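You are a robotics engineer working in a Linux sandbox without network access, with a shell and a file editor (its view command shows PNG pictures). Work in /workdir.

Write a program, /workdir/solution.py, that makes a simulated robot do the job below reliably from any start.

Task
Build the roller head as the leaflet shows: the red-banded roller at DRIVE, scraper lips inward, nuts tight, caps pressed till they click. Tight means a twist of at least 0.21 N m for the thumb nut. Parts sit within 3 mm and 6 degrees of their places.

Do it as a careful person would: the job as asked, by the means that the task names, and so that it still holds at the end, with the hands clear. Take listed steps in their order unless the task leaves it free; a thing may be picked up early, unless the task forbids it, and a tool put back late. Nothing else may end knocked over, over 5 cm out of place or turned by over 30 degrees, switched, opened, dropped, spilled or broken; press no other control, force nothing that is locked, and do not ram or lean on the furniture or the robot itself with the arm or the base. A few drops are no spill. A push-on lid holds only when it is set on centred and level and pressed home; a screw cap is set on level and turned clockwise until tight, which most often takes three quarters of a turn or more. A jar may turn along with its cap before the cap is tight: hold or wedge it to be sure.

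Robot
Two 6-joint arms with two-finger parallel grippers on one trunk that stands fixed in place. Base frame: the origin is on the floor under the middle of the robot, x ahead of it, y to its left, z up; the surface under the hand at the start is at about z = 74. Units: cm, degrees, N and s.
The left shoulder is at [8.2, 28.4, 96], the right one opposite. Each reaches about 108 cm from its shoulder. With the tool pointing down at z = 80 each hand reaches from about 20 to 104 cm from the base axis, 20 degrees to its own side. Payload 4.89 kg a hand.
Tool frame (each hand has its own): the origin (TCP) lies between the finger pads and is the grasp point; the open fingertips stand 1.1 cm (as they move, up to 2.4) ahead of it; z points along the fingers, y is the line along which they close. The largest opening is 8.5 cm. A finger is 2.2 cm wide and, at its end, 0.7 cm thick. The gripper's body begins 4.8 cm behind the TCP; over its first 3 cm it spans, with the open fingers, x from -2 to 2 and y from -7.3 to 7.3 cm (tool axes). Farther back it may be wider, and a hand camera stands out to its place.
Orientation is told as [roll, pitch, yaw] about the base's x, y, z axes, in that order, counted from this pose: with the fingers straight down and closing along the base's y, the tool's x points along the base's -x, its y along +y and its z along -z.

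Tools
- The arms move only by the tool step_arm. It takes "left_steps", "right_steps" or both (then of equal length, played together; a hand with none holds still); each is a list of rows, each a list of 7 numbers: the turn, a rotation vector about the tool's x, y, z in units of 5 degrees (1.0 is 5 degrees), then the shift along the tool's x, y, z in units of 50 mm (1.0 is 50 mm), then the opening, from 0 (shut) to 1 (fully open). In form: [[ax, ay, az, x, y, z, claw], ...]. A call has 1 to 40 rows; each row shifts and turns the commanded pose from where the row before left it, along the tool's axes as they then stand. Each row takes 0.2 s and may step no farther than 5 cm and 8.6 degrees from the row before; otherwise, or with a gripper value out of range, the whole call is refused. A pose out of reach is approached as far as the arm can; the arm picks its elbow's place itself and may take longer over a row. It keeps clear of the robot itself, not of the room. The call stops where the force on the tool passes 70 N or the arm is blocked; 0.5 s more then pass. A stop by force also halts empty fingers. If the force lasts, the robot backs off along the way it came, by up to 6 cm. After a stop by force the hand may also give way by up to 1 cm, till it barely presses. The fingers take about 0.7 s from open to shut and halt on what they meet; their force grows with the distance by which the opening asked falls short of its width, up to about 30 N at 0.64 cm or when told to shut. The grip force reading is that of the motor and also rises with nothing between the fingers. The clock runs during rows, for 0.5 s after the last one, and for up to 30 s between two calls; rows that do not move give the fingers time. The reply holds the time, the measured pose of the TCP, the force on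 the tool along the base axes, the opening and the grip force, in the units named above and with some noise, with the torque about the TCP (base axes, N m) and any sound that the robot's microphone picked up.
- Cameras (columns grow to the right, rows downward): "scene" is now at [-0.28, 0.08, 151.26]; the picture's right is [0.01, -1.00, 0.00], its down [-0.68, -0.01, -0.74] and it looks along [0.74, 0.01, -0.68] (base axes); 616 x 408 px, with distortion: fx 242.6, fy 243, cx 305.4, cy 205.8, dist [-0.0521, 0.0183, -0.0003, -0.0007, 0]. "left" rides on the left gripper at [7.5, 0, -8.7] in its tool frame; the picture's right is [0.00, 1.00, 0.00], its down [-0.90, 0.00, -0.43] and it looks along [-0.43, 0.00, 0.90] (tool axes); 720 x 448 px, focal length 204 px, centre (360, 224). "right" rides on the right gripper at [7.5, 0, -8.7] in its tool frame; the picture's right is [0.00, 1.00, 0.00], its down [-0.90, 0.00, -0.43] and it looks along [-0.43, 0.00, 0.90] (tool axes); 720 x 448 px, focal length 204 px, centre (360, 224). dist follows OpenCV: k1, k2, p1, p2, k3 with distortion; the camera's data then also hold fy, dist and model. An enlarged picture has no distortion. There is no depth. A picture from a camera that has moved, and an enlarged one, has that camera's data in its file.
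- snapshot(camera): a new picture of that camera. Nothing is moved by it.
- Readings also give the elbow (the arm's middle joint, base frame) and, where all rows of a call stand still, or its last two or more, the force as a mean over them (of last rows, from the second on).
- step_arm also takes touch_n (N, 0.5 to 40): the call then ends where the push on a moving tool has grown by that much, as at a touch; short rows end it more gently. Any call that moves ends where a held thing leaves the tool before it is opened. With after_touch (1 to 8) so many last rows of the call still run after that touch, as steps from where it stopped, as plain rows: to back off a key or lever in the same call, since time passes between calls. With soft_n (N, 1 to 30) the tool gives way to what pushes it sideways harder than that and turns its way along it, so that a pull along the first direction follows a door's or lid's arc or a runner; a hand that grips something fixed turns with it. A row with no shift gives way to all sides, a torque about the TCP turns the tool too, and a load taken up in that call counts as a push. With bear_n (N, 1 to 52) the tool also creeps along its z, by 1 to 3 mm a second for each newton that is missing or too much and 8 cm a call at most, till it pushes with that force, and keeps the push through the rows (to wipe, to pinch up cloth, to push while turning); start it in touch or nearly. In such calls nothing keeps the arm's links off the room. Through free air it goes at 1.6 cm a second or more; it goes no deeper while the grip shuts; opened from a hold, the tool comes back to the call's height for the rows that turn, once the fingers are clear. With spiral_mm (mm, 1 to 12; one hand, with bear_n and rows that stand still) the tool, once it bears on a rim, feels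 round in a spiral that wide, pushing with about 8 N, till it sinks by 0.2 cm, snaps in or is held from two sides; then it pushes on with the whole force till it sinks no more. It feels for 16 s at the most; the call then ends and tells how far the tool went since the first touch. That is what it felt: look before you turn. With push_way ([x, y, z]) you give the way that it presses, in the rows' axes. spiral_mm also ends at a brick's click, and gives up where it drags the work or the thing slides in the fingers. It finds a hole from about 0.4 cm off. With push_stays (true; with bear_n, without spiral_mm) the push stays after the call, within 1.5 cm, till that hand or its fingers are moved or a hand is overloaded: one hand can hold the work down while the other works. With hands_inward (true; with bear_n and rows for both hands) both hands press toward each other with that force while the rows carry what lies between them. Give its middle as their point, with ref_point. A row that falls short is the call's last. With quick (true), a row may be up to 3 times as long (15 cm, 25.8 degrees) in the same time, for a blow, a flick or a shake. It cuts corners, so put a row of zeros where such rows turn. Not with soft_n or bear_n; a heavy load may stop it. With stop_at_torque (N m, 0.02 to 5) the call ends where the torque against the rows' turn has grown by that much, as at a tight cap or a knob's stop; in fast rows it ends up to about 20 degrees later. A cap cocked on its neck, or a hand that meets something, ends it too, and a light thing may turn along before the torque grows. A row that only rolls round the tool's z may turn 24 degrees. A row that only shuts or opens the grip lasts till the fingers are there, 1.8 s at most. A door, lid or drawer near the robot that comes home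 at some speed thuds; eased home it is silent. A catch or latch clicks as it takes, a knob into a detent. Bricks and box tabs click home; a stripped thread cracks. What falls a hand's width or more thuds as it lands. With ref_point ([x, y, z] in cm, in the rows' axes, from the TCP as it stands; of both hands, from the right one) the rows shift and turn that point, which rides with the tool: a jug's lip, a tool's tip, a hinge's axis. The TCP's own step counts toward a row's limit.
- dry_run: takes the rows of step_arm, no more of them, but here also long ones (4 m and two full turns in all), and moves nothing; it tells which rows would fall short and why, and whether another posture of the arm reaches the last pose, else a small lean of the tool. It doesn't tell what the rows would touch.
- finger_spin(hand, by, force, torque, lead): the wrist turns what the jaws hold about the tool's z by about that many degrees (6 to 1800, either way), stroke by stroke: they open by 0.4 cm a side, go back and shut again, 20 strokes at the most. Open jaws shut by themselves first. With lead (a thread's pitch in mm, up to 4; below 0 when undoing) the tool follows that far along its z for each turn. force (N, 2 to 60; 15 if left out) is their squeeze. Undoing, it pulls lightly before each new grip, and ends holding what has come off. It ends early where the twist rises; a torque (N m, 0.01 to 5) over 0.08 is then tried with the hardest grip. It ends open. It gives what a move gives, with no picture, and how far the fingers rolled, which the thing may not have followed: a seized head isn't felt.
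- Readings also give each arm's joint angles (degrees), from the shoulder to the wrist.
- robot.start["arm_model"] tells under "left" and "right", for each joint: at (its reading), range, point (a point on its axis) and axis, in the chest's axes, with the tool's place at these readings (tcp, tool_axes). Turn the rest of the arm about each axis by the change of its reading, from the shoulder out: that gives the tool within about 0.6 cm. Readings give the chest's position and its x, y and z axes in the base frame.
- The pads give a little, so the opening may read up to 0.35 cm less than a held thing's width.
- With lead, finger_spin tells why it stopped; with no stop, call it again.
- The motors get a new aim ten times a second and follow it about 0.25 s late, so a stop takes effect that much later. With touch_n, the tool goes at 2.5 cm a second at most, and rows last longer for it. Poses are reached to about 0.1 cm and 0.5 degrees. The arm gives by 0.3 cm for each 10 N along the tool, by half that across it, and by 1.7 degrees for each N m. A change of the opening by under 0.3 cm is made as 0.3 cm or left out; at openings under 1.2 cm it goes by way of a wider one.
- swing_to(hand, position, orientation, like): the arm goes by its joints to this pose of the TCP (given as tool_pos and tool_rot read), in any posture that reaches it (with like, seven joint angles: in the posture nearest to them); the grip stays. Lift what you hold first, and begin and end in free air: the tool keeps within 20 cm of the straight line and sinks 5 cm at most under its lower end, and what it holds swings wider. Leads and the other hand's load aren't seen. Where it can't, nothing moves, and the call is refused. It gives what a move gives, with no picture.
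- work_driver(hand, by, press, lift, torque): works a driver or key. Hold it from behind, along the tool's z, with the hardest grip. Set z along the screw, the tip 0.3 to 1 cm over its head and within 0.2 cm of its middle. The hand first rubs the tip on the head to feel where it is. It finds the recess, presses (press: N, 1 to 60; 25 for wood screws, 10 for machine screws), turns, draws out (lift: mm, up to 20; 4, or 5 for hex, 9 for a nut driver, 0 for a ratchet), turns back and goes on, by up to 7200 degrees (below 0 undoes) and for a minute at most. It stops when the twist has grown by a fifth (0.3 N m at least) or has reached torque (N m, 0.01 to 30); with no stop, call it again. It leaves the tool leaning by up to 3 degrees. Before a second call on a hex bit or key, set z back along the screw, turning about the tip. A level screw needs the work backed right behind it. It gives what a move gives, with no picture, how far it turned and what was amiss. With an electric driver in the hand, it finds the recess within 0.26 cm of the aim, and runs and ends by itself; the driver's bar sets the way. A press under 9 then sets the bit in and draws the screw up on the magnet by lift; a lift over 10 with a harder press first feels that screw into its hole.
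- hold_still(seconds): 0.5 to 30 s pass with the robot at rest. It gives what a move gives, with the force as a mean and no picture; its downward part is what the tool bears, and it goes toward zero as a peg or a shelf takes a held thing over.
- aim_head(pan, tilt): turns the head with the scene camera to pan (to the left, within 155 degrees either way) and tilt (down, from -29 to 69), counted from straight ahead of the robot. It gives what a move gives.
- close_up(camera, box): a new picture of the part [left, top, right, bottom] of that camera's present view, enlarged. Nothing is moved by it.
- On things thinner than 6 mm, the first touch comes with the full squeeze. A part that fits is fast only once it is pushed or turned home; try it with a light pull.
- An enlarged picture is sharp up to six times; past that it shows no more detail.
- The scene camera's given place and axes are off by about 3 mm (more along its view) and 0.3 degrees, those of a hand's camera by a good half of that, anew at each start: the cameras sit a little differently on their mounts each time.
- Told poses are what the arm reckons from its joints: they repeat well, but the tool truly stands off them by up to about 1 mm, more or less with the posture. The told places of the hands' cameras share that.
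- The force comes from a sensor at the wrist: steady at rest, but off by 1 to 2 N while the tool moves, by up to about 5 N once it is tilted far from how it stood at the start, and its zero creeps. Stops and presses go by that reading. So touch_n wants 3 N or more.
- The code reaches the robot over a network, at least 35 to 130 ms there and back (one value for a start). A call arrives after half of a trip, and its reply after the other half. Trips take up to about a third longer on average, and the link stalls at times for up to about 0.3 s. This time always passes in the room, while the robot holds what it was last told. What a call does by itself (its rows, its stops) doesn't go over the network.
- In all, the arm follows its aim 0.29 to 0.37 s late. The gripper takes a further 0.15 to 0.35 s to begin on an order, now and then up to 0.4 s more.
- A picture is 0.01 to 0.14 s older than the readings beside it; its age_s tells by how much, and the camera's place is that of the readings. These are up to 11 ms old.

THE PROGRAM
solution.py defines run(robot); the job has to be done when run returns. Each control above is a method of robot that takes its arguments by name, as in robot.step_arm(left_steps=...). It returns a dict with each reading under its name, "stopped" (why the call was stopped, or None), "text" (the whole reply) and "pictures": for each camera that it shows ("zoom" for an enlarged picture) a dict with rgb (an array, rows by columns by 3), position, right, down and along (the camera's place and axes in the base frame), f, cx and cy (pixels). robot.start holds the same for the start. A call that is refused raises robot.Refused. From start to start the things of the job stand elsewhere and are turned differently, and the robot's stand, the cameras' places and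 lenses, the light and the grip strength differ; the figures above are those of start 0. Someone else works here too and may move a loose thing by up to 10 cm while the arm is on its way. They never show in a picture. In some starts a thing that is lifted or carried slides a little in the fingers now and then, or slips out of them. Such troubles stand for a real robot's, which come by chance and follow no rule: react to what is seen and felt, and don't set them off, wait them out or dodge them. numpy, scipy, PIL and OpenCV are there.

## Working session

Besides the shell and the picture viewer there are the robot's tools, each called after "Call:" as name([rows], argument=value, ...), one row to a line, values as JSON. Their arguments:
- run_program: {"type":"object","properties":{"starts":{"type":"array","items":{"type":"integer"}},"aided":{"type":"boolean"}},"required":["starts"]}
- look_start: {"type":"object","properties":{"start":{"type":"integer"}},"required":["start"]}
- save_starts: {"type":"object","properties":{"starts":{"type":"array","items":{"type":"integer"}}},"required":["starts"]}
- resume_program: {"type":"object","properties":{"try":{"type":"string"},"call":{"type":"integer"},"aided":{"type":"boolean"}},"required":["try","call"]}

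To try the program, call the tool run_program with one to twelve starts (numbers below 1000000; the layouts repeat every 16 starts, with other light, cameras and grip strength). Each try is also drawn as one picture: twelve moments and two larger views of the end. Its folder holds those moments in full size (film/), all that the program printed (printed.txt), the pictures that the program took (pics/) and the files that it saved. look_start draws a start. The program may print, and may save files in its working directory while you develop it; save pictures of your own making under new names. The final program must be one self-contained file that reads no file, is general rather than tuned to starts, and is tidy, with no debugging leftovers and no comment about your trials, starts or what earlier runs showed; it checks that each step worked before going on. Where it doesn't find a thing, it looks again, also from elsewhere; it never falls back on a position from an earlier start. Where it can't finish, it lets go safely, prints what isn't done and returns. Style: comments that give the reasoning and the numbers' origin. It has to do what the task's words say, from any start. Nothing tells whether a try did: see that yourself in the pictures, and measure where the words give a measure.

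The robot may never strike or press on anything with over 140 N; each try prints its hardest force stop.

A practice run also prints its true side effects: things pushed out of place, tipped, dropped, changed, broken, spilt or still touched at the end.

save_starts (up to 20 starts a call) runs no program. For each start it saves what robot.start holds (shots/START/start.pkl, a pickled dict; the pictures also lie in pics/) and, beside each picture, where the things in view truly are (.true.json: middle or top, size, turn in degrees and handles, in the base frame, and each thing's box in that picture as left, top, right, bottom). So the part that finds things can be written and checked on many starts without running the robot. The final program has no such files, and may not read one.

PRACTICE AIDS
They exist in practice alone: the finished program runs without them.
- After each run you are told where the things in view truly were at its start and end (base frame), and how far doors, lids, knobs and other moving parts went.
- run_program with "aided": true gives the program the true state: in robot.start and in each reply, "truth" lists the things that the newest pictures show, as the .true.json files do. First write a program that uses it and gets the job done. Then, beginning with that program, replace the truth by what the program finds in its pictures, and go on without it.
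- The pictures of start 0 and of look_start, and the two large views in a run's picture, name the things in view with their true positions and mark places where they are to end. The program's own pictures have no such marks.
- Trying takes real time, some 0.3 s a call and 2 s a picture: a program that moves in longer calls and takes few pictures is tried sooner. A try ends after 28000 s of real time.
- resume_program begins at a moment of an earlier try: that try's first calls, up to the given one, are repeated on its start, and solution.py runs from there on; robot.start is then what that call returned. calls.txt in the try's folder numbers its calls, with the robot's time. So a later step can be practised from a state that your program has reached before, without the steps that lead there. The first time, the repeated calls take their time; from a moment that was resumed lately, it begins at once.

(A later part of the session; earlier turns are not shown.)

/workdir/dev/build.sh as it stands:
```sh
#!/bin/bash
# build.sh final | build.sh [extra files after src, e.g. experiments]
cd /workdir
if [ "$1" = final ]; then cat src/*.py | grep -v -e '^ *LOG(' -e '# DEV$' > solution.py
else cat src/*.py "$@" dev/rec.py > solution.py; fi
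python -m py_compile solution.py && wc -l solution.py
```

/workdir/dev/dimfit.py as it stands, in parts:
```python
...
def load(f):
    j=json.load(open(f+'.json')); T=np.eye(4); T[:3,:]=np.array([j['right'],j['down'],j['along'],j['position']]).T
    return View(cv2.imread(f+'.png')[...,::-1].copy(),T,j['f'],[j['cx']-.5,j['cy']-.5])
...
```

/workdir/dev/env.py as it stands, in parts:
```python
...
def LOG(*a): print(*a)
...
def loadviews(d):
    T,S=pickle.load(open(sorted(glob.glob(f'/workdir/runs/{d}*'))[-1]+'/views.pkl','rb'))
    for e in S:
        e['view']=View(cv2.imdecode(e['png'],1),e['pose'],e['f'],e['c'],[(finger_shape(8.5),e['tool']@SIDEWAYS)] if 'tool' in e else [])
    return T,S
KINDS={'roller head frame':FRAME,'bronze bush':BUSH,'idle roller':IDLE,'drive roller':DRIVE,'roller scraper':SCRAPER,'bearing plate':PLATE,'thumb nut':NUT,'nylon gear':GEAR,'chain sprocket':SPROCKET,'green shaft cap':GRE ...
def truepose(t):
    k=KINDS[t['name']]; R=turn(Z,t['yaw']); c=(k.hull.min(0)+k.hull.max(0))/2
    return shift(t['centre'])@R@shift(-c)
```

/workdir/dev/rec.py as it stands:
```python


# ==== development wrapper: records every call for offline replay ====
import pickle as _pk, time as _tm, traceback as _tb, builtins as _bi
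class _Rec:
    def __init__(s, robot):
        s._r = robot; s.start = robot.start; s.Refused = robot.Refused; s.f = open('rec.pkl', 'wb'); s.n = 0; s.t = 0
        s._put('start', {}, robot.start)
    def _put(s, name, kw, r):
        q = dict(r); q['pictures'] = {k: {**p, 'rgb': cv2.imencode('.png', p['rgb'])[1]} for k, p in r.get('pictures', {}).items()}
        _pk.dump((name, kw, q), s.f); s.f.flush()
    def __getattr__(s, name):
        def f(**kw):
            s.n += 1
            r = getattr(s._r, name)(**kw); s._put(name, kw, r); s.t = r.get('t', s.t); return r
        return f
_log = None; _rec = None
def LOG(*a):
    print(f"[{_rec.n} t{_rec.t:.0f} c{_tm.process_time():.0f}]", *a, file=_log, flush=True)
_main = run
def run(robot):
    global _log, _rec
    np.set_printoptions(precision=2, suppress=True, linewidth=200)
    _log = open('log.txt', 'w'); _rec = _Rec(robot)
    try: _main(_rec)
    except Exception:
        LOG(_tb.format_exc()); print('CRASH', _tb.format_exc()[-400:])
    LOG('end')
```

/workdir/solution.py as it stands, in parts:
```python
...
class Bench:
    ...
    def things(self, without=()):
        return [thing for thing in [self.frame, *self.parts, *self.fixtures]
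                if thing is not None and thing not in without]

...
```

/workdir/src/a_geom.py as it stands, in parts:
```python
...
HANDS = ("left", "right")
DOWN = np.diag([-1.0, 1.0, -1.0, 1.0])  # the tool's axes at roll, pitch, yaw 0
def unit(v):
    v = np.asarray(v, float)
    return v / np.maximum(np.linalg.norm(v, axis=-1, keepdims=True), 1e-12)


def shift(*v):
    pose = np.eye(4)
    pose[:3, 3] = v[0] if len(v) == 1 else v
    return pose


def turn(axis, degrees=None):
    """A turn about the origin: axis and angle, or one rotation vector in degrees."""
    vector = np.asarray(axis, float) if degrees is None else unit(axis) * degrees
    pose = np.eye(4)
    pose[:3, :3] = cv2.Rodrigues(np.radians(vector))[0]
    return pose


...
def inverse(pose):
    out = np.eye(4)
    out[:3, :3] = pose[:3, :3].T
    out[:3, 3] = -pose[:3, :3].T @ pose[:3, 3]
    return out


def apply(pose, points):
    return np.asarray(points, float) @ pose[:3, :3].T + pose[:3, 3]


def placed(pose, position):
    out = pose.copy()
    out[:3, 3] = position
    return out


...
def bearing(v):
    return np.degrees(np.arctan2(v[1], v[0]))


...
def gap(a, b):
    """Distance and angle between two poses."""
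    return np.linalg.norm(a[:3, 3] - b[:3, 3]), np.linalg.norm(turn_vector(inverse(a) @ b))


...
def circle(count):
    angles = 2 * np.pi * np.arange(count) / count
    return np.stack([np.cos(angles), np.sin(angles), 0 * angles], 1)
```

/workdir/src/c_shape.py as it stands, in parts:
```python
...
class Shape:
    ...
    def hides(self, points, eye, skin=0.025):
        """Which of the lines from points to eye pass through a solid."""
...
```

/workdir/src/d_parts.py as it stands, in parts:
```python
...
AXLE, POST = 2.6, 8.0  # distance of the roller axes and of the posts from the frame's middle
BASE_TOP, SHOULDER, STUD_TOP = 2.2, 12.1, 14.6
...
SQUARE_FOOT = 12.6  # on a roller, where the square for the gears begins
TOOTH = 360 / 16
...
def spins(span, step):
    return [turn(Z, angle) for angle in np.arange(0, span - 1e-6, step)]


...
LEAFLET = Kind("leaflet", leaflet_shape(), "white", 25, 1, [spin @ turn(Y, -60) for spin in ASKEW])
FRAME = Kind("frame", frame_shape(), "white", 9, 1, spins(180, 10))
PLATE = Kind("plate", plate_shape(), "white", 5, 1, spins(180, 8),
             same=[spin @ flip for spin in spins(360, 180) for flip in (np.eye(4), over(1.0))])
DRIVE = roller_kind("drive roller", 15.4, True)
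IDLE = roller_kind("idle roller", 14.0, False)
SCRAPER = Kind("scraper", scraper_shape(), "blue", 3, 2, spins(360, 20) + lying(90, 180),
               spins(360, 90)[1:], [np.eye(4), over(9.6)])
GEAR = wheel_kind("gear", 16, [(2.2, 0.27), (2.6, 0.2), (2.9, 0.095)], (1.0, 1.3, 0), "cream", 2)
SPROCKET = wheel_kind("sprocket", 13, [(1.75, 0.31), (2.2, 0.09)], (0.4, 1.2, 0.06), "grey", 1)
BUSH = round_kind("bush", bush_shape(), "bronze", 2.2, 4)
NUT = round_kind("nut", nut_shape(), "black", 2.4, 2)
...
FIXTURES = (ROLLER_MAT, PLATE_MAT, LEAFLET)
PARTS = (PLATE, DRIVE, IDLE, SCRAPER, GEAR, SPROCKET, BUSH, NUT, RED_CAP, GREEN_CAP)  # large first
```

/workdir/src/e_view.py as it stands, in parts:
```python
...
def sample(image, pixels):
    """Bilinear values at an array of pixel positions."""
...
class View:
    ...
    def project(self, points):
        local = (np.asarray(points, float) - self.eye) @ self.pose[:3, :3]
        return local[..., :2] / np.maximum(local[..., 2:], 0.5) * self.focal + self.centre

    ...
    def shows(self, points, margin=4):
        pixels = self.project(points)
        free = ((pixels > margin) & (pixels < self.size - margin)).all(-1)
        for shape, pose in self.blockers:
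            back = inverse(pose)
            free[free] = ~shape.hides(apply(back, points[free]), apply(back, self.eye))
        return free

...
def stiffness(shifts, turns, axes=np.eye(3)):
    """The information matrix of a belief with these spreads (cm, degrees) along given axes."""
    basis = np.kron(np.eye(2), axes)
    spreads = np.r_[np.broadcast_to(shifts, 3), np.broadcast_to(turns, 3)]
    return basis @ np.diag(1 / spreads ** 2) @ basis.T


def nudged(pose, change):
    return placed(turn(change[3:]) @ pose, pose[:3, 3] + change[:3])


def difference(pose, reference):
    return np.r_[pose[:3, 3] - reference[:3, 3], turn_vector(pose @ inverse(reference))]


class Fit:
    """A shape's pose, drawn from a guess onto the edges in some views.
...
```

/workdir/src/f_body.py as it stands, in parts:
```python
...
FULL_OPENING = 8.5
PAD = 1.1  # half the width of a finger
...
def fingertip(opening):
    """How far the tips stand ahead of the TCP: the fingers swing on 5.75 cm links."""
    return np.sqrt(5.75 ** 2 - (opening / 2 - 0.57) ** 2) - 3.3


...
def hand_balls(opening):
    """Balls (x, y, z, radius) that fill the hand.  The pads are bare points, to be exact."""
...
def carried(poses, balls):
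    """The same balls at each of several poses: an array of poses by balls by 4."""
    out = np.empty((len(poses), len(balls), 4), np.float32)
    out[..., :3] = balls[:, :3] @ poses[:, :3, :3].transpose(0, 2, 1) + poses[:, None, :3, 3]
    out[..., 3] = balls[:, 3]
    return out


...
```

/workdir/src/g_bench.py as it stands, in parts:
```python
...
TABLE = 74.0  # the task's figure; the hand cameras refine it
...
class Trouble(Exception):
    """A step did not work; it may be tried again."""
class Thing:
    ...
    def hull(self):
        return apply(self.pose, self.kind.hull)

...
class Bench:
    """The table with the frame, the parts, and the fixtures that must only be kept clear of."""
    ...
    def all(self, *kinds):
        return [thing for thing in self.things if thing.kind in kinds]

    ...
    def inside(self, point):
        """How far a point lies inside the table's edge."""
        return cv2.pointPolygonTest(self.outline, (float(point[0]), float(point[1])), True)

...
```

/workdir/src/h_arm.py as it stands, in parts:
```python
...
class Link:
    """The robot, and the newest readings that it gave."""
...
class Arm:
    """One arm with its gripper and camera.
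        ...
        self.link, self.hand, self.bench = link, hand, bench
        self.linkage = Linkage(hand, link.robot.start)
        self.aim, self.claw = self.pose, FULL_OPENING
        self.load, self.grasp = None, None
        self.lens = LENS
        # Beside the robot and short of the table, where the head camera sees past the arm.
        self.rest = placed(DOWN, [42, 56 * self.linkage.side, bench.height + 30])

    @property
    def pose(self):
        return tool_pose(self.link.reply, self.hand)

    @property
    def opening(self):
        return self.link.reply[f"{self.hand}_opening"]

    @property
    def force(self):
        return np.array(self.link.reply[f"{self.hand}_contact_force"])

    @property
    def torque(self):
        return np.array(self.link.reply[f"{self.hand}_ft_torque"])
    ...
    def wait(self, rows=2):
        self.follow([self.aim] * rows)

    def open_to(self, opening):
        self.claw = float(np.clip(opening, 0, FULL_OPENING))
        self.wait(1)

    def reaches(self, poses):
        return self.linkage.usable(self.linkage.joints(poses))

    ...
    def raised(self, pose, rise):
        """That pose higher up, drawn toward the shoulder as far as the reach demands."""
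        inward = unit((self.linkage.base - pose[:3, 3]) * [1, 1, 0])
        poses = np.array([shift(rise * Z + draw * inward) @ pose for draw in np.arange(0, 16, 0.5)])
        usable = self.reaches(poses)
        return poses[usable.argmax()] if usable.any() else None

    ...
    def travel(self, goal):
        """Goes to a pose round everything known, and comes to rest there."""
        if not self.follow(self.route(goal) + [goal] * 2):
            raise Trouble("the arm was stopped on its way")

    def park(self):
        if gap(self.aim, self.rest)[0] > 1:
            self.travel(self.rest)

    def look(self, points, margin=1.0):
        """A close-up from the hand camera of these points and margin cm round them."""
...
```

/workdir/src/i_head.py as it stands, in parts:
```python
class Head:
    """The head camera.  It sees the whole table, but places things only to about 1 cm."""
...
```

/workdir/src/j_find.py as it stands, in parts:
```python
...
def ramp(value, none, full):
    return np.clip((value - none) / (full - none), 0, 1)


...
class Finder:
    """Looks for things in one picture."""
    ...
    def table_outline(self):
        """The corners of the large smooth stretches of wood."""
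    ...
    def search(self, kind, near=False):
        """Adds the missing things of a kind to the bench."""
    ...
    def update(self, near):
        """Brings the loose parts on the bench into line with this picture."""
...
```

```bash
cd /workdir && cat > src/k_eyes.py <<'E'

class Eyes:
    """Decides where to look, and keeps the bench true to what the cameras show."""

    # Corners of all that can lie within the arms' reach, low at the front and tall at the back.
    SPAN = [(x, y, z) for x, z in ((54, TABLE), (114, TABLE + 19)) for y in (-68, 68)]

    def __init__(self, link, bench, arms):
        self.bench, self.arms = bench, arms
        self.make_way()
        self.head = Head(link)

    def make_way(self, arm=None):
        """Only one arm is ever over the table, so the two cannot meet."""
        for other in self.arms:
            if other is not arm:
                other.park()

    def survey(self):
        """Looks over the whole table from the head."""
        self.make_way()
        bench, finder = self.bench, Finder(self.head.look(self.SPAN), self.bench)
        if bench.outline is None:
            bench.outline = finder.table_outline()
        for kind in (*FIXTURES, FRAME):
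            finder.search(kind)
        finder.update(near=False)

    def calibrate(self):
        """Finds how each hand camera sits on its mount, from four sides of the frame."""
        bench, frame = self.bench, self.bench.frame
        from_head, views = frame.pose, []
        for arm in self.arms:
            self.make_way(arm)
            out = unit((frame.middle - arm.linkage.base) * [1, 1, 0])
            rows, misses = [], []
            for roll, tilt in ((-150, 0), (-50, 15), (50, 0), (150, 15)):
                facing = turn(Z, bearing(out)) @ turn(Y, -tilt) @ turn(Z, roll) @ DOWN
                arm.travel(arm.raised(placed(facing, frame.pose[:3, 3] - 8 * out), 24))
                views.append(arm.look(frame.hull()))
                if not rows:
                    reference = frame.pose
                fit = Fit(FRAME.shape, frame.pose, views[-1:], 0.3 if frame.inspected else 1.0, stiffness(1, 2))
                LOG("calibrate", arm.hand, roll, fit.score, fit.share, difference(fit.pose, frame.pose))
                if fit.score < 0.4:
                    raise Trouble("the frame is not where the head saw it")
                frame.pose, frame.inspected = fit.pose, True
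                # A camera that truly sits off by some change shows the frame off by its opposite.
                axes, lever = views[-1].pose[:3, :3], np.radians(fit.pose[:3, 3] - views[-1].eye)
                effect = np.block([[axes, np.cross(axes.T, lever).T], [0 * axes, axes]])
                rows.append(np.c_[-effect, np.eye(6)])
                misses.append(difference(fit.pose, reference))
            # The mounts are good to about 0.2 cm and 0.2 degrees, and the frame stands on the table.
            belief = np.diag(1 / np.r_[[0.2] * 6, 3, 3, 0.08, 0.05, 0.05, 3] ** 2)
            level = placed(turn(Z, bearing(reference[:3, 0])), [*reference[:2, 3], bench.height])
            pull, noise = belief @ np.r_[np.zeros(6), difference(level, reference)], stiffness(0.015, 0.05)
            change = np.linalg.solve(belief + sum(row.T @ noise @ row for row in rows),
                                     pull + sum(row.T @ noise @ miss for row, miss in zip(rows, misses)))
            LOG("lens", change, "residual", np.abs([miss - row @ change for row, miss in zip(rows, misses)]).max(0))
            arm.lens, frame.pose = arm.lens @ nudged(np.eye(4), change[:6]), nudged(reference, change[6:])
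        # What the head got wrong about the frame, it got wrong about everything.
        error = shift((frame.pose - from_head)[:3, 3] * [1, 1, 0])
        self.head.error = error @ self.head.error
        for thing in bench.things:
            if not thing.inspected:
                thing.pose = error @ thing.pose
        self.read_labels(views)

    def read_labels(self, views):
        """Turns the frame's x toward DRIVE, the one word on its base that is printed in red."""
        frame, redness = self.bench.frame, {}
        patch = np.array([(x, y, 0) for x in np.arange(-1.6, 1.6, 0.05) for y in np.arange(-0.7, 0.7, 0.05)])
        for end, side in itertools.product((1, -1), repeat=2):
            points = apply(frame.pose, patch + [end * AXLE, side * 3.3, BASE_TOP])
            tones = [np.log(sample(view.rgb, view.project(points)) + 6.0) @ [1, -1, 0]
                     for view in views if view.shows(points).all()]
            redness[end, side] = np.median([np.quantile(tone, 0.95) - np.median(tone) for tone in tones] or 0)
        LOG("labels", redness)
        if max(redness, key=redness.get)[0] < 0:
            frame.pose = frame.pose @ turn(Z, 180)

    def viewpoints(self, points, without=()):
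        """(arm, pose) pairs from which a hand camera sees these points, the handiest first."""
        middle, found = points.mean(0), []
        distance = 11 + points[:, 2].max() - middle[2]
        blockers = [thing for thing in self.bench.things if thing not in without and thing.kind not in FIXTURES
                    and np.linalg.norm(thing.middle - middle) < 18]
        angles = np.array(list(itertools.product((0, 15, 30, 45), (0, 90, -90, 155, -155), (0, 5))))
        for arm in self.arms:
            out = shift(middle) @ turn(Z, bearing(middle - arm.linkage.base))
            poses = np.array([out @ turn(Y, -tilt) @ turn(Z, roll) @ DOWN @ shift(0, 0, -distance - more)
                              for tilt, roll, more in angles])
            costs = abs(angles) @ [1 / 25, 1 / 150, 1 / 5] + 1.5 * arm.parked
            usable = arm.reaches(poses)
            for pose, cost, room in zip(poses[usable], costs[usable], arm.room(poses[usable]) if usable.any() else ()):
                eye, hidden = (pose @ arm.lens)[:3, 3], np.zeros(len(points), bool)
                for thing in blockers:
                    back = inverse(thing.pose)
                    hidden |= thing.kind.shape.hides(apply(back, points), apply(back, eye))
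                if room > 1.5:
                    found.append((cost + 8 * hidden.mean(), arm, pose))
        return [(arm, pose) for _, arm, pose in sorted(found, key=lambda entry: entry[0])]

    def glance(self, arm, point):
        """Checks and looks for loose parts round a point, from where the hand is."""
        Finder(arm.look(point[None], 11), self.bench).update(near=True)

    def inspect(self, points, without=(), attempt=0):
        """Looks at some points from near; each further attempt does so from another side."""
        chosen = []
        for arm, pose in self.viewpoints(points, without):
            if all(gap(pose, other)[1] > 60 for _, other in chosen):
                chosen.append((arm, pose))
        if chosen:
            arm, pose = chosen[attempt % len(chosen)]
            self.make_way(arm)
            arm.open_to(FULL_OPENING, wait=False)
            arm.travel(pose)
            self.glance(arm, points.mean(0))

    def hunt(self, kind):
        """Searches with the hand cameras: behind all that is tall, then all over the table."""
        bench, eye = self.bench, (self.head.error @ self.head.told)[:3, 3]
        tops = [thing.middle for thing in bench.things
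                if thing.kind not in FIXTURES and np.ptp(thing.hull()[:, 2]) > 4]
        places = [eye + (top - eye) * (eye[2] - bench.height) / (eye[2] - top[2]) for top in tops]
        places += [np.array([x, y, bench.height]) for x in (68, 85, 102) for y in range(-50, 51, 20)]
        for place in places:
            if any(thing.loose for thing in bench.all(kind)):
                return
            if bench.inside(place) > 0:
                self.inspect(place + 3 * circle(8) + 1.5 * Z)

E
cat > src/l_plan.py <<'E'

# ---------------------------------------------------------------------------
# Choosing a grasp that works at both ends of a move
# ---------------------------------------------------------------------------

SPARE = 0.55  # how far each finger stands off a part before it shuts and after it opens


class Hold:
    """The tool's pose in a part's axes, with the width that it grips.

    The fingers come and go along the tool's z, and are clear of the part standoff cm back.
    """

    def __init__(self, kind, pose, width, cost):
        self.pose, self.width, self.cost = pose, width, cost
        self.opening = round(width + 2 * SPARE, 1)
        backs = np.arange(1, 14, 0.5)
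        balls = carried(np.array([pose @ shift(0, 0, -back) for back in backs]), hand_balls(self.opening))
        tips = apply(inverse(pose), kind.hull)
        tips = tips[abs(tips[:, 0]) < PAD + 1.5, 2].min(initial=np.inf)
        self.standoff = max(3.5, min(fingertip(width) - tips + 1.5, 9.0))
        self.room = (kind.shape.distance(balls[..., :3]) - balls[..., 3]).min()


def holds_on(kind, width, low, high, spots, turns=(np.eye(4),), cost=0.0, beside=(0,)):
    """Holds on two sides of a part, width apart, that it offers between heights low and high.

    The closing line runs through one of the spots, and the tool leans about it, which is how
    an arm gains reach.  beside tells where the pads are touched, left and right of a spot.
    """
    holds, tip = [], fingertip(width)
    heights = np.linspace(low, high, 41)
    balls = hand_balls(round(width + 0.4, 1))
    for spot, facing, lean in itertools.product(spots, turns, range(-180, 180, 10)):
        base = shift(spot) @ facing
        lines = np.array([[apply(shift(spot[0], spot[1], 0) @ turn(Z, bearing(facing[:3, 0])), [x, y, z])
                           for z in heights] for x in beside for y in (width / 2, -width / 2)])
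        for aside, depth in itertools.product((0, 0.6, -0.6), (0.0, 0.25, 0.6, 1.2, 2.0)):
            pose = base @ turn(Y, lean) @ DOWN @ shift(aside, 0, depth - tip)
            x, _, z = np.moveaxis(apply(inverse(pose), lines), -1, 0)
            # The share of the shortest line of contact that is on the pads even 1 mm off.
            covered = ((abs(x) < PAD - 0.1) & (z < tip - 0.05) & (z > tip - 3.6)).mean(1).min() * (high - low)
            covered /= min(high - low, 2.2)
            if covered > 0.3:
                shut = carried(pose[None], balls)[0]
                room = (kind.shape.distance(shut[:, :3]) - shut[:, 3])
                if room.min() > 0.12 and room[shut[:, 3] > 0].min() > 0.4:
                    holds.append(Hold(kind, pose, width, cost + 4 * max(0, 0.9 - covered) ** 2 / 0.5
                                      + 0.8 * abs(aside) + 0.3 * max(0, 0.6 - depth)))
    return [hold for hold in holds if hold.room > 0.3]


@functools.lru_cache(maxsize=None)
def holds_of(kind):
    """All holds of a kind, but for those that its symmetry gives."""
    if kind in (DRIVE, IDLE):
        return (holds_on(kind, 1.2, 10.6, SQUARE_FOOT, [11.6 * Z])
                + holds_on(kind, 5.0, 1.7, 10.5, [z * Z for z in (6.5, 8.0, 9.3)], cost=1.0))
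    if kind is SCRAPER:
        return holds_on(kind, 2.0, 0, 9.6, [z * Z for z in (6.0, 8.2)], spins(360, 180))
    if kind is PLATE:  # a skew grip bites on two opposite edges; it serves only to gain reach
        spots = [(x, 0, 0.5) for x in (0, 2.6, -2.6, 5.3, -5.3)]
        return [hold for skew in (0, 8, -8, 16, -16) for hold in holds_on(
            kind, 5.4, 0, 1.0, spots, [turn(X, skew)], abs(skew) / 2, (-0.3, 0.3))]
    if kind is GEAR:  # each pad on two teeth, so that it cannot rock
        return holds_on(kind, 5.75, 0, 1.0, [0.5 * Z], [turn(Z, TOOTH * k) for k in (0.5, 1.5, 2.5, 3.5)],
                        beside=(-0.55, 0.55))
    if kind is SPROCKET:
        return holds_on(kind, 2.4, 0.4, 1.35, [0.9 * Z], spins(90, 15))
    if kind is BUSH:
        return holds_on(kind, 2.6, 1.0, 1.8, [1.4 * Z])
    if kind is NUT:
        return holds_on(kind, 2.8, 0.5, 1.5, [1.0 * Z])
    return holds_on(kind, 1.8, 0, 1.2, [0.6 * Z])


class Berth:
    """One end of a move: an arm at a part's pose, which the part leaves or joins from rise cm above.

    rough holds, for each hold and each of the part's symmetries, what the arm's posture costs;
    best() adds what the neighbours cost, which takes far longer to work out.
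    """

    STEEPEST = 62  # the tool's lean from upright at which the wrist nears the table

    def __init__(self, arm, kind, holds, pose, rise, without=()):
        self.arm, self.holds, self.rise, self.without = arm, holds, rise, without
        self.tools = pose @ kind.same @ np.array([hold.pose for hold in holds])[:, None]
        self.rough = np.full(self.tools.shape[:2], np.inf)
        lean = np.degrees(np.arccos(np.clip(-self.tools[..., 2, 2], -1, 1)))
        index = np.nonzero(lean < self.STEEPEST)
        tools, backs = self.tools[index], np.array([hold.standoff for hold in holds])[index[0]]
        joints = arm.linkage.joints([tools, self.backed(tools, backs), shift(rise * Z) @ tools])
        # Near a limit there would be no room left to correct the aim.
        strain = (ramp(joints[..., 2], 42, 14) ** 2 * 3 + ramp(abs(joints[..., 5]), 140, 171) ** 2 * 3
                  + ramp(abs(joints[..., 4] - 90), 45, 68) ** 2 * 3).max(0)
        # Weight beside the grip pries a part round between the pads.
        lever = np.linalg.norm((tools[:, :3, 3] + 1.5 * tools[:, :3, 2] - apply(pose, kind.middle))[:, :2], axis=1)
        costs = strain + (lean[index] / 30) ** 2 + (lever / 3) ** 2 + abs(joints[0, :, 5]) / 600
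        self.rough[index] = np.where(arm.linkage.usable(joints).all(0), costs, np.inf)

    @staticmethod
    def backed(tools, backs):
        tools = tools.copy()
        tools[..., :3, 3] -= np.asarray(backs)[..., None] * tools[..., :3, 2]
        return tools

    def crowding(self, hold, tools):
        """What it costs to pass so near the neighbours; infinite where the hand would touch."""
        path = [self.backed(tools, back) for back in np.linspace(0, hold.standoff, 4)]
        shut = [shift(rise * Z) @ tools for rise in np.linspace(0, self.rise, 3)]
        gaps = [self.arm.gaps(np.concatenate(poses), opening, without=self.without).reshape(-1, len(poses), len(tools)).min(1)
                for poses, opening in ((path, hold.opening), (shut, round(hold.width, 1)))]
        return sum(np.where(part > 0.07, (0.25 / (np.maximum(part, 0) + 0.15)) ** 2, np.inf).sum(0) for part in gaps)

    def best(self, index, limit=np.inf):
        """The least cost under limit with which a hold can be used here, and the tool's pose for it."""
        best, order = (np.inf, None), np.argsort(self.rough[index])
        for some in (order[:2], order[2:7], order[7:]):
            some = some[self.rough[index, some] < min(limit, best[0])]
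            if len(some):
                costs = self.rough[index, some] + self.crowding(self.holds[index], self.tools[index, some])
                if costs.min() < best[0]:
                    best = costs.min(), self.tools[index, some[costs.argmin()]]
        return best


class Move:
    """The cheapest hold with which one arm takes a part from one berth to another."""

    def __init__(self, start, end):
        self.start, self.end, self.arm = start, end, start.arm
        self.bounds = np.array([hold.cost for hold in start.holds]) + start.rough.min(1) + end.rough.min(1)
        self.cost, self.hold, self.pick = np.inf, None, None

    def solve(self, limit=np.inf):
        for index in np.argsort(self.bounds):
            limit, hold = min(limit, self.cost - 0.1), self.start.holds[index]
            if self.bounds[index] >= limit:
                break
            there, _ = self.end.best(index, limit - hold.cost - self.start.rough[index].min())
            here, pick = self.start.best(index, limit - hold.cost - there) if there < limit else (np.inf, None)
            if hold.cost + there + here < self.cost:
                self.cost, self.hold, self.pick = hold.cost + there + here, hold, pick
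        return self.cost

E
python - <<'E'
p='/workdir/src/h_arm.py'; s=open(p).read()
s=s.replace('''    def open_to(self, opening):
        self.claw = float(np.clip(opening, 0, FULL_OPENING))
        self.wait(1)
''','''    def open_to(self, opening, wait=True):
        """Without wait, the fingers go there during the next move."""
        self.claw = float(np.clip(opening, 0, FULL_OPENING))
        if wait:
            self.wait(1)
''')
s=s.replace('''    def park(self):
        if gap(self.aim, self.rest)[0] > 1:
''','''    @property
    def parked(self):
        return gap(self.aim, self.rest)[0] < 1

    def park(self):
        if not self.parked:
''')
open(p,'w').write(s)
E
cat > dev/x2.py <<'E'
def run(robot):
    import pickle
    link=Link(robot); bench=Bench(); arms=[Arm(link,h,bench) for h in HANDS]
    eyes=Eyes(link,bench,arms); eyes.survey(); eyes.calibrate()
    def dump(n): pickle.dump((bench.outline,[(t.kind.name,t.pose,t.inspected) for t in bench.things],[a.lens for a in arms]),open(n,'wb'))
    dump('bench0.pkl')
    for t in sorted(bench.things,key=lambda t:t.middle[1]):
        if t.loose and not t.inspected and t in bench.things:
            LOG('inspect',t.kind.name,t.middle); eyes.inspect(apply(t.pose,t.kind.core),[t])
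    dump('bench.pkl')
    print('missing',[k.name for k in (*FIXTURES,FRAME,*PARTS) if len(bench.all(k))<k.count],bench.frame.pose[:3,3].round(2),round(bearing(bench.frame.pose[:3,0]),1))
    eyes.make_way()
E
dev/build.sh dev/x2.py; python - <<'E'
exec(open('/workdir/dev/env.py').read())
for k in PARTS:
    t=time.time(); H=holds_of(k); print(k.name,len(H),f'{time.time()-t:.1f}s',np.quantile([h.standoff for h in H],[0,.5,1]),np.quantile([h.cost for h in H],[0,.5,1]))
E
```

```text
1693 solution.py
plate 3718 5.2s [3.5  3.5  7.27] [ 0.    4.67 10.76]
drive roller 1077 2.1s [3.5  4.95 9.  ] [0.17 1.48 3.74]
idle roller 1161 2.2s [3.5  5.02 9.  ] [0.11 1.48 3.74]
scraper 1344 1.6s [3.5  3.67 9.  ] [0.   0.5  3.36]
gear 1064 1.0s [3.5  4.99 6.39] [0.   0.71 3.2 ]
sprocket 144 0.8s [3.5 3.5 3.5] [0.48 2.54 2.74]
bush 522 0.4s [3.5  3.5  5.11] [0.   0.48 3.38]
nut 518 0.4s [3.5  3.5  4.99] [0.   0.48 2.94]
red cap 514 0.3s [3.5  3.5  4.58] [0.   0.48 2.94]
green cap 514 0.3s [3.5  3.5  4.58] [0.   0.48 2.94]
```

Call:
run_program(starts=[16,20,24,25,26])

```text
start 16: the program ran to its end; ended at 102 s after 47 calls; force stops 0; side effects: none; picture: runs/010_start16/film.png
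truly, at the start (base frame, cm): roller head frame middle [83.6, 3.6, 81.3], turned -92.0 degrees; bronze bush middle [74.9, 47.8, 74.9], turned -94.0 degrees; bronze bush middle [76.9, 16.8, 74.9], turned -173.0 degrees; bronze bush middle [78.1, 38.8, 75.7], turned 80.0 degrees; bronze bush middle [69.4, 28.9, 74.9], turned -98.0 degrees; idle roller middle [90.1, 44.8, 82.3], turned 27.0 degrees; roller scraper middle [84.2, 39.6, 79.6], turned -90.0 degrees; nylon gear middle [70.9, 4.6, 74.7], turned 125.0 degrees; drive roller middle [101.7, 35.9, 82.2], turned 124.0 degrees; roller scraper middle [83.8, 34.2, 79.6], turned 28.0 degrees; nylon gear middle [85.2, -25.8, 75.5], turned -80.0 degrees; bearing plate middle [93.7, -24.5, 76.3], turned -90.0 degrees; chain sprocket middle [83.8, -44.3, 74.7], turned 35.0 degrees; thumb nut middle [78.7, -14.6, 75.6], turned -32.0 degrees; green shaft cap middle [68.8, -24.3, 74.7], turned 66.0 degrees; thumb nut middle [75.5, -5.0, 74.8], turned 2.0 degrees
truly, at the end (base frame, cm): roller head frame middle [83.6, 3.6, 81.3], turned -92.0 degrees; bronze bush middle [74.9, 47.8, 74.9], turned -94.0 degrees; bronze bush middle [76.9, 16.8, 74.9], turned -173.0 degrees; bronze bush middle [78.1, 38.8, 75.7], turned 80.0 degrees; bronze bush middle [69.4, 28.9, 74.9], turned -98.0 degrees; idle roller middle [90.1, 44.8, 82.3], turned 27.0 degrees; roller scraper middle [84.2, 39.6, 79.6], turned -90.0 degrees; nylon gear middle [70.9, 4.6, 74.7], turned 125.0 degrees; drive roller middle [101.7, 35.9, 82.2], turned 124.0 degrees; roller scraper middle [83.8, 34.2, 79.6], turned 28.0 degrees; nylon gear middle [85.2, -25.8, 75.5], turned -80.0 degrees; bearing plate middle [93.7, -24.5, 76.3], turned -90.0 degrees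; chain sprocket middle [83.8, -44.3, 74.7], turned 35.0 degrees; thumb nut middle [78.7, -14.6, 75.6], turned -32.0 degrees; green shaft cap middle [68.8, -24.3, 74.7], turned 66.0 degrees; thumb nut middle [75.5, -5.0, 74.8], turned 2.0 degrees
missing [] [83.6   3.61 73.97] -92.5

start 20: the program ran to its end; ended at 105 s after 47 calls; force stops 0; side effects: none; picture: runs/010_start20/film.png
truly, at the start (base frame, cm): roller head frame middle [82.3, -7.7, 81.3], turned 0.0 degrees; bronze bush middle [67.2, -5.7, 74.9], turned 14.0 degrees; bronze bush middle [66.2, 0.8, 74.9], turned 10.0 degrees; bronze bush middle [89.2, 2.9, 74.9], turned 155.0 degrees; bronze bush middle [86.9, 30.9, 75.7], turned -68.0 degrees; idle roller middle [96.8, 20.7, 81.5], turned -135.0 degrees; roller scraper middle [78.5, 28.9, 79.6], turned -113.0 degrees; nylon gear middle [85.7, -18.2, 74.7], turned 115.0 degrees; drive roller middle [89.2, 13.5, 83.2], turned -90.0 degrees; roller scraper middle [81.1, 13.4, 79.6], turned 128.0 degrees; nylon gear middle [78.7, -40.0, 75.5], turned -90.0 degrees; bearing plate middle [88.7, -39.5, 76.3], turned -90.0 degrees; chain sprocket middle [67.6, -18.4, 74.7], turned 58.0 degrees; thumb nut middle [63.4, -26.4, 74.8], turned -128.0 degrees; green shaft cap middle [68.3, -45.6, 75.5], turned -73.0 degrees; thumb nut middle [64.4, -38.8, 74.8], turned -113.0 degrees
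truly, at the end (base frame, cm): roller head frame middle [82.3, -7.7, 81.3], turned 0.0 degrees; bronze bush middle [67.2, -5.7, 74.9], turned 14.0 degrees; bronze bush middle [66.2, 0.8, 74.9], turned 10.0 degrees; bronze bush middle [89.2, 2.9, 74.9], turned 155.0 degrees; bronze bush middle [86.9, 30.9, 75.7], turned -68.0 degrees; idle roller middle [96.8, 20.7, 81.5], turned -135.0 degrees; roller scraper middle [78.5, 28.9, 79.6], turned -113.0 degrees; nylon gear middle [85.7, -18.2, 74.7], turned 115.0 degrees; drive roller middle [89.2, 13.5, 83.2], turned -90.0 degrees; roller scraper middle [81.1, 13.4, 79.6], turned 128.0 degrees; nylon gear middle [78.7, -40.0, 75.5], turned -90.0 degrees; bearing plate middle [88.7, -39.5, 76.3], turned -90.0 degrees; chain sprocket middle [67.6, -18.4, 74.7], turned 58.0 degrees; thumb nut middle [63.4, -26.4, 74.8], turned -128.0 degrees; green shaft cap middle [68.3, -45.6, 75.5], turned -73.0 degrees; thumb nut middle [64.4, -38.8, 74.8], turned -113.0 degrees
missing [] [82.35 -7.79 74.04] 0.3

start 24: the program ran to its end; ended at 101 s after 47 calls; force stops 0; side effects: none; picture: runs/010_start24/film.png
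truly, at the start (base frame, cm): roller head frame middle [86.7, -5.5, 81.3], turned -90.0 degrees; bronze bush middle [71.6, -1.4, 74.9], turned -138.0 degrees; bronze bush middle [96.1, 20.3, 75.7], turned -59.0 degrees; bronze bush middle [73.3, -8.5, 74.9], turned -24.0 degrees; bronze bush middle [94.2, 33.7, 75.7], turned -42.0 degrees; idle roller middle [103.5, 24.7, 81.5], turned -87.0 degrees; roller scraper middle [85.2, 34.6, 79.6], turned -58.0 degrees; nylon gear middle [70.6, -16.1, 74.7], turned 107.0 degrees; drive roller middle [95.4, 11.0, 82.2], turned -41.0 degrees; roller scraper middle [86.7, 21.3, 79.6], turned -79.0 degrees; nylon gear middle [84.2, -34.3, 75.5], turned 36.0 degrees; bearing plate middle [95.2, -37.5, 76.3], turned -86.0 degrees; chain sprocket middle [97.1, -8.2, 74.7], turned -128.0 degrees; thumb nut middle [78.8, -19.9, 74.8], turned -129.0 degrees; green shaft cap middle [80.8, -43.3, 75.5], turned 173.0 degrees; thumb nut middle [69.1, -34.5, 74.8], turned -6.0 degrees
truly, at the end (base frame, cm): roller head frame middle [86.7, -5.5, 81.3], turned -90.0 degrees; bronze bush middle [71.6, -1.4, 74.9], turned -138.0 degrees; bronze bush middle [96.1, 20.3, 75.7], turned -59.0 degrees; bronze bush middle [73.3, -8.5, 74.9], turned -24.0 degrees; bronze bush middle [94.2, 33.7, 75.7], turned -42.0 degrees; idle roller middle [103.5, 24.7, 81.5], turned -87.0 degrees; roller scraper middle [85.2, 34.6, 79.6], turned -58.0 degrees; nylon gear middle [70.6, -16.1, 74.7], turned 107.0 degrees; drive roller middle [95.4, 11.0, 82.2], turned -41.0 degrees; roller scraper middle [86.7, 21.3, 79.6], turned -79.0 degrees; nylon gear middle [84.2, -34.3, 75.5], turned 36.0 degrees; bearing plate middle [95.2, -37.5, 76.3], turned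 -86.0 degrees; chain sprocket middle [97.1, -8.2, 74.7], turned -128.0 degrees; thumb nut middle [78.8, -19.9, 74.8], turned -129.0 degrees; green shaft cap middle [80.8, -43.3, 75.5], turned 173.0 degrees; thumb nut middle [69.1, -34.5, 74.8], turned -6.0 degrees
missing [] [86.71 -5.5  73.96] -90.0

start 25: the program ran to its end; ended at 99 s after 48 calls; force stops 0; side effects: none; picture: runs/010_start25/film.png
truly, at the start (base frame, cm): roller head frame middle [86.3, -1.2, 81.3], turned 84.0 degrees; bronze bush middle [71.2, 9.3, 74.9], turned 57.0 degrees; bronze bush middle [68.4, 45.3, 74.9], turned -35.0 degrees; bronze bush middle [75.0, -0.8, 74.9], turned -71.0 degrees; bronze bush middle [66.9, -7.0, 74.9], turned 80.0 degrees; idle roller middle [94.8, 32.9, 81.5], turned -175.0 degrees; roller scraper middle [76.8, 38.7, 79.6], turned 18.0 degrees; nylon gear middle [75.3, -50.1, 74.7], turned -82.0 degrees; drive roller middle [98.2, 25.7, 82.2], turned 107.0 degrees; roller scraper middle [83.4, 29.0, 79.6], turned -50.0 degrees; nylon gear middle [76.6, -33.7, 75.5], turned -87.0 degrees; bearing plate middle [88.7, -29.5, 76.3], turned -90.0 degrees; chain sprocket middle [101.5, -29.0, 74.7], turned -7.0 degrees; thumb nut middle [74.1, -16.8, 75.6], turned 146.0 degrees; green shaft cap middle [64.1, -31.2, 74.7], turned 95.0 degrees; thumb nut middle [65.1, -21.8, 74.8], turned -127.0 degrees
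truly, at the end (base frame, cm): roller head frame middle [86.3, -1.2, 81.3], turned 84.0 degrees; bronze bush middle [71.2, 9.3, 74.9], turned 57.0 degrees; bronze bush middle [68.4, 45.3, 74.9], turned -35.0 degrees; bronze bush middle [75.0, -0.8, 74.9], turned -71.0 degrees; bronze bush middle [66.9, -7.0, 74.9], turned 80.0 degrees; idle roller middle [94.8, 32.9, 81.5], turned -175.0 degrees; roller scraper middle [76.8, 38.7, 79.6], turned 18.0 degrees; nylon gear middle [75.3, -50.1, 74.7], turned -82.0 degrees; drive roller middle [98.2, 25.7, 82.2], turned 107.0 degrees; roller scraper middle [83.4, 29.0, 79.6], turned -50.0 degrees; nylon gear middle [76.6, -33.7, 75.5], turned -87.0 degrees; bearing plate middle [88.7, -29.5, 76.3], turned -90.0 degrees; chain sprocket middle [101.5, -29.0, 74.7], turned -7.0 degrees; thumb nut middle [74.1, -16.8, 75.6], turned 146.0 degrees; green shaft cap middle [64.1, -31.2, 74.7], turned 95.0 degrees; thumb nut middle [65.1, -21.8, 74.8], turned -127.0 degrees
missing [] [86.21 -1.18 73.88] 83.7

start 26: the program ran to its end; ended at 109 s after 51 calls; force stops 0; side effects: none; picture: runs/010_start26/film.png
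truly, at the start (base frame, cm): roller head frame middle [84.5, -4.6, 81.3], turned 46.0 degrees; bronze bush middle [69.2, 10.5, 74.9], turned -178.0 degrees; bronze bush middle [64.3, 26.9, 74.9], turned 38.0 degrees; bronze bush middle [65.7, 15.4, 74.9], turned 12.0 degrees; bronze bush middle [97.4, 9.1, 74.9], turned 82.0 degrees; idle roller middle [94.0, 38.9, 82.3], turned -56.0 degrees; roller scraper middle [87.6, 40.1, 79.6], turned -75.0 degrees; nylon gear middle [67.7, 0.1, 74.7], turned -178.0 degrees; drive roller middle [94.0, 22.3, 83.0], turned -24.0 degrees; roller scraper middle [78.0, 30.3, 79.6], turned -88.0 degrees; nylon gear middle [82.0, -30.8, 75.5], turned -89.0 degrees; bearing plate middle [92.0, -30.2, 76.3], turned -89.0 degrees; chain sprocket middle [76.2, -50.7, 74.7], turned 55.0 degrees; thumb nut middle [67.3, -6.4, 74.8], turned -50.0 degrees; green shaft cap middle [65.7, -34.2, 74.7], turned -161.0 degrees; thumb nut middle [73.2, -26.2, 75.6], turned -14.0 degrees
truly, at the end (base frame, cm): roller head frame middle [84.5, -4.6, 81.3], turned 46.0 degrees; bronze bush middle [69.2, 10.5, 74.9], turned -178.0 degrees; bronze bush middle [64.3, 26.9, 74.9], turned 38.0 degrees; bronze bush middle [65.7, 15.4, 74.9], turned 12.0 degrees; bronze bush middle [97.4, 9.1, 74.9], turned 82.0 degrees; idle roller middle [94.0, 38.9, 82.3], turned -56.0 degrees; roller scraper middle [87.6, 40.1, 79.6], turned -75.0 degrees; nylon gear middle [67.7, 0.1, 74.7], turned -178.0 degrees; drive roller middle [94.0, 22.3, 83.0], turned -24.0 degrees; roller scraper middle [78.0, 30.3, 79.6], turned -88.0 degrees; nylon gear middle [82.0, -30.8, 75.5], turned -89.0 degrees; bearing plate middle [92.0, -30.2, 76.3], turned -89.0 degrees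; chain sprocket middle [76.2, -50.7, 74.7], turned 55.0 degrees; thumb nut middle [67.3, -6.4, 74.8], turned -50.0 degrees; green shaft cap middle [65.7, -34.2, 74.7], turned -161.0 degrees; thumb nut middle [73.2, -26.2, 75.6], turned -14.0 degrees
missing [] [84.57 -4.58 74.  ] 45.5
```

```bash
cd /workdir && grep -h -e lens -e labels runs/010_*/log.txt | cut -c1-220; cat > dev/mkb.py <<'E'
exec(open('dev/env.py').read())
def LOG(*a): pass
os.makedirs('dev/benches',exist_ok=True)
for d in sorted(glob.glob('runs/00[89]*')):
    T,S=loadviews(d[5:]); v=S[0]['view']; b=Bench()
    f=Finder(v,b); b.outline=f.table_outline()
    for k in (*FIXTURES,FRAME,*PARTS): f.search(k)
    t=[q for q in T if KINDS[q['name']] is FRAME][0]; F=placed(turn(Z,t['yaw']),[*t['centre'][:2],74]); e=shift((F-b.frame.pose)[:3,3]*[1,1,0])
    for t in b.things: t.pose=e@t.pose
    b.frame.pose=F
    for e in S:
        if e['tag']=='wide': Finder(e['view'],b).update(True)
    # upright things: take the truth
    for q in T:
        k=KINDS[q['name']]
        if k is FRAME or q['tilt']>0: continue
        P=truepose(q); m=min(b.all(k),key=lambda t:np.linalg.norm(t.pose[:3,3]-P[:3,3]))
        if np.linalg.norm(m.pose[:3,3]-P[:3,3])<3.5: m.pose=P
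        else: b.things.append(Thing(k,P))
    pickle.dump((b.outline,[(t.kind.name,t.pose,True) for t in b.things],None),open(f'dev/benches/{int(d[-2:])%16}.pkl','wb'))
    print(d[-2:],len(b.things),[(t.kind.name,round(t.tilt)) for t in b.things if t.tilt>4 and t.kind is not LEAFLET])
for d in glob.glob('runs/010*'): os.system(f'cp {d}/bench.pkl dev/benches/{int(d[-2:])%16}.pkl')
E
python dev/mkb.py; cat >> dev/env.py <<'E'
BYNAME={k.name:k for k in (*FIXTURES,FRAME,*PARTS)}
class FakeLink:
    def __init__(s,start): s.robot=s; s.start=start; s.reply=dict(start)
def loadbench(n):
    o,T,_=pickle.load(open(f'/workdir/dev/benches/{n}.pkl','rb')); b=Bench(); b.outline=o; b.things=[Thing(BYNAME[k],p,True) for k,p,_ in T]
    link=FakeLink(pickle.load(open(f'/workdir/shots/{n}/start.pkl','rb')))
    return b,[Arm(link,h,b) for h in HANDS]
E
```

```text
[20 t38 c13] lens [ 0.01 -0.01  0.31  0.18 -0.02 -0.19  0.51 -0.92 -0.02 -0.04 -0.15 -0.12] residual [0.01 0.01 0.02 0.06 0.07 0.05]
[29 t60 c14] lens [-0.06  0.02  0.22 -0.02 -0.04  0.02  0.01 -0.02  0.01 -0.02 -0.02 -0.24] residual [0.02 0.02 0.04 0.04 0.09 0.02]
[29 t60 c14] labels {(1, 1): np.float64(0.013390871546191445), (1, -1): np.float64(0.006034946365810831), (-1, 1): np.float64(0.5395900590773561), (-1, -1): np.float64(0.006288812598825855)}
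[20 t39 c14] lens [-0.11 -0.11  0.22 -0.06 -0.02 -0.25  0.21  0.33 -0.    0.2  -0.17  0.04] residual [0.01 0.01 0.02 0.02 0.05 0.06]
[29 t61 c15] lens [-0.11 -0.11 -0.04 -0.17 -0.1  -0.05  0.1  -0.1  -0.    0.02 -0.03 -0.19] residual [0.   0.01 0.03 0.02 0.04 0.06]
[29 t61 c15] labels {(1, 1): np.float64(0.006504349777813095), (1, -1): np.float64(0.3077088070487849), (-1, 1): np.float64(0.006942961690036498), (-1, -1): np.float64(0.008262440626316484)}
[20 t37 c13] lens [ 0.03 -0.13 -0.05  0.14 -0.03 -0.06  0.95 -0.12  0.13 -0.08 -0.32 -0.11] residual [0.01 0.01 0.03 0.03 0.02 0.02]
[29 t59 c13] lens [ 0.02  0.    0.04 -0.14  0.14 -0.15  0.   -0.01 -0.02 -0.03 -0.07 -0.01] residual [0.02 0.02 0.03 0.05 0.08 0.08]
[29 t59 c14] labels {(1, 1): np.float64(0.015165399974161506), (1, -1): np.float64(0.012127520812071088), (-1, 1): np.float64(0.5260475203154739), (-1, -1): np.float64(0.011958050479447742)}
[20 t37 c12] lens [-0.01  0.13 -0.46  0.11  0.15 -0.17 -0.18 -0.18 -0.02  0.04 -0.19 -0.07] residual [0.03 0.02 0.01 0.03 0.06 0.07]
[29 t59 c13] lens [-0.06 -0.03  0.25  0.12 -0.07  0.15 -0.14 -0.02 -0.14  0.02  0.18 -0.15] residual [0.02 0.02 0.03 0.05 0.06 0.07]
[29 t59 c13] labels {(1, 1): np.float64(0.00573644326678302), (1, -1): np.float64(0.5905850076137854), (-1, 1): np.float64(0.005829533823134447), (-1, -1): np.float64(0.01437419028033396)}
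[20 t38 c13] lens [ 0.01 -0.02  0.24 -0.24 -0.06  0.08  0.34 -0.07  0.05 -0.19 -0.33  0.25] residual [0.02 0.01 0.04 0.07 0.07 0.08]
[29 t61 c14] lens [-0.02  0.17  0.6   0.05  0.12 -0.11  0.11  0.1   0.01  0.02 -0.09  0.12] residual [0.02 0.01 0.06 0.03 0.1  0.03]
[29 t61 c14] labels {(1, 1): np.float64(0.0063080087122884265), (1, -1): np.float64(0.5564480172481755), (-1, 1): np.float64(0.006378508048100251), (-1, -1): np.float64(0.006622616932238756)}
18 20 [('drive roller', 90)]
17 20 [('idle roller', 95)]
19 20 [('drive roller', 90), ('gear', 9)]
21 19 [('drive roller', 90)]
22 20 []
23 20 [('drive roller', 90), ('idle roller', 90), ('sprocket', 16)]
27 20 [('drive roller', 96), ('gear', 8)]
28 20 [('scraper', 90), ('gear', 8), ('nut', 32)]
29 21 [('drive roller', 90), ('idle roller', 90), ('gear', 13), ('gear', 14)]
30 20 [('bush', 180), ('green cap', 90)]
31 20 [('idle roller', 89)]
```

```bash
cd /workdir && python - <<'E'
exec(open('dev/env.py').read())
b,a=loadbench(13)
for t in b.things: print(t.kind.name,t.middle,round(t.tilt))
T,S=loadviews('009_start29')
print([(q['name'],q['centre'],q['tilt']) for q in T if 'gear' in q['name'] or 'bush' in q['name']])
E
```

```text
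roller mat [ 92.64 -22.04  74.47] 0
plate mat [83.27 38.63 74.41] 0
leaflet [114.5   14.5   80.89] 60
frame [86.9   9.6  75.39] 0
plate [102.  -22.3  76.3] 0
drive roller [81.95 28.79 77.5 ] 90
idle roller [94.26 31.71 77.49] 90
scraper [77.48 42.67 79.6 ] 0
scraper [84.8  38.24 79.6 ] 0
gear [ 80.31 -12.56  75.38] 13
gear [ 80.78 -12.57  74.58] 14
sprocket [ 76.1  -24.3   74.48] 0
bush [80.7  20.3  75.08] 0
bush [95.4  51.   75.88] 0
bush [84.7  51.   75.88] 0
bush [105.1   11.4   75.08] 0
nut [76.6  -2.4  74.91] 0
nut [ 82.   -19.7   75.71] 0
red cap [ 90.43 -29.63  75.47] 0
green cap [ 85.6  -25.8   75.46] 0
gear [ 94.1  -23.1   75.36] 0
[('bronze bush', [95.4, 51.0, 75.7], 0), ('bronze bush', [80.7, 20.3, 74.9], 0), ('bronze bush', [84.7, 51.0, 75.7], 0), ('bronze bush', [105.1, 11.4, 74.9], 0), ('nylon gear', [80.0, -12.5, 75.3], 13), ('nylon gear', [94.1, -23.1, 75.5], 0)]
```

```bash
cd /workdir && python dev/th.py v 29 2>&1 | grep -e gear -e changed -e mat | cut -c1-150
```

```text
    roller mat [88.7  39.85 74.49] tilt 0 yaw 1 score 0.35 share 1.00 colour 0.60 worth 0.7
    roller mat [ 92.23 -22.3   74.47] tilt 0 yaw -1 score 0.40 share 1.00 colour 0.57 worth 5.7
    plate mat [82.87 38.37 74.41] tilt 0 yaw 0 score 0.29 share 1.00 colour 0.39 worth -5.9
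    gear [ 93.69 -23.31  75.37] tilt 0 yaw 76 score 0.74 share 1.00 colour 0.79 worth 18.6
    gear [ 80.37 -12.83  74.58] tilt 14 yaw 30 score 0.79 share 1.00 colour 0.81 worth 20.7
    gear [ 79.55 -12.7   75.35] tilt 13 yaw 30 score 0.79 share 1.00 colour 0.80 worth 20.9
    gear [80.86 20.2  74.52] tilt 13 yaw 82 score 0.24 share 1.00 colour 0.06 worth -4.8
    gear [96.41 51.42 74.54] tilt 10 yaw 5 score 0.23 share 1.00 colour 0.11 worth -6.0
    gear [84.26 47.33 75.64] tilt 172 yaw -5 score 0.22 share 0.46 colour 0.00 worth -3.1
    gear [ 93.69 -23.31  75.37] tilt 0 yaw 76 score 0.74 share 1.00 colour 0.79 worth 18.6
    gear [ 79.55 -12.7   75.35] tilt 13 yaw 30 score 0.79 share 1.00 colour 0.80 worth 20.9
    review gear [ 80.23 -12.52  75.32] tilt 14 yaw 30 score 0.82 share 1.00 colour 0.77 worth 22.1 moved [ 0.67  0.18 -0.03]
    review gear [ 80.35 -12.5   75.14] tilt 14 yaw 30 score 0.81 share 1.00 colour 0.81 worth 21.2 moved [-0.03  0.33  0.56]
    gear [ 94.36 -23.06  75.38] tilt 0 yaw 76 score 0.77 share 0.64 colour 0.63 worth 12.3
   changed right [ 69.98 -12.    97.96] 20 20
    review gear [ 80.31 -12.56  75.37] tilt 13 yaw 30 score 0.88 share 1.00 colour 0.80 worth 23.4 moved [-0.03 -0.06  0.22]
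    review gear [ 94.37 -23.07  75.4 ] tilt 0 yaw 76 score 0.76 share 1.00 colour 0.86 worth 19.4 moved [ 0.01 -0.01  0.01]
    review gear [ 94.36 -23.22  75.39] tilt 0 yaw 76 score 0.82 share 1.00 colour 0.79 worth 22.1 moved [-0.   -0.15 -0.  ]
```

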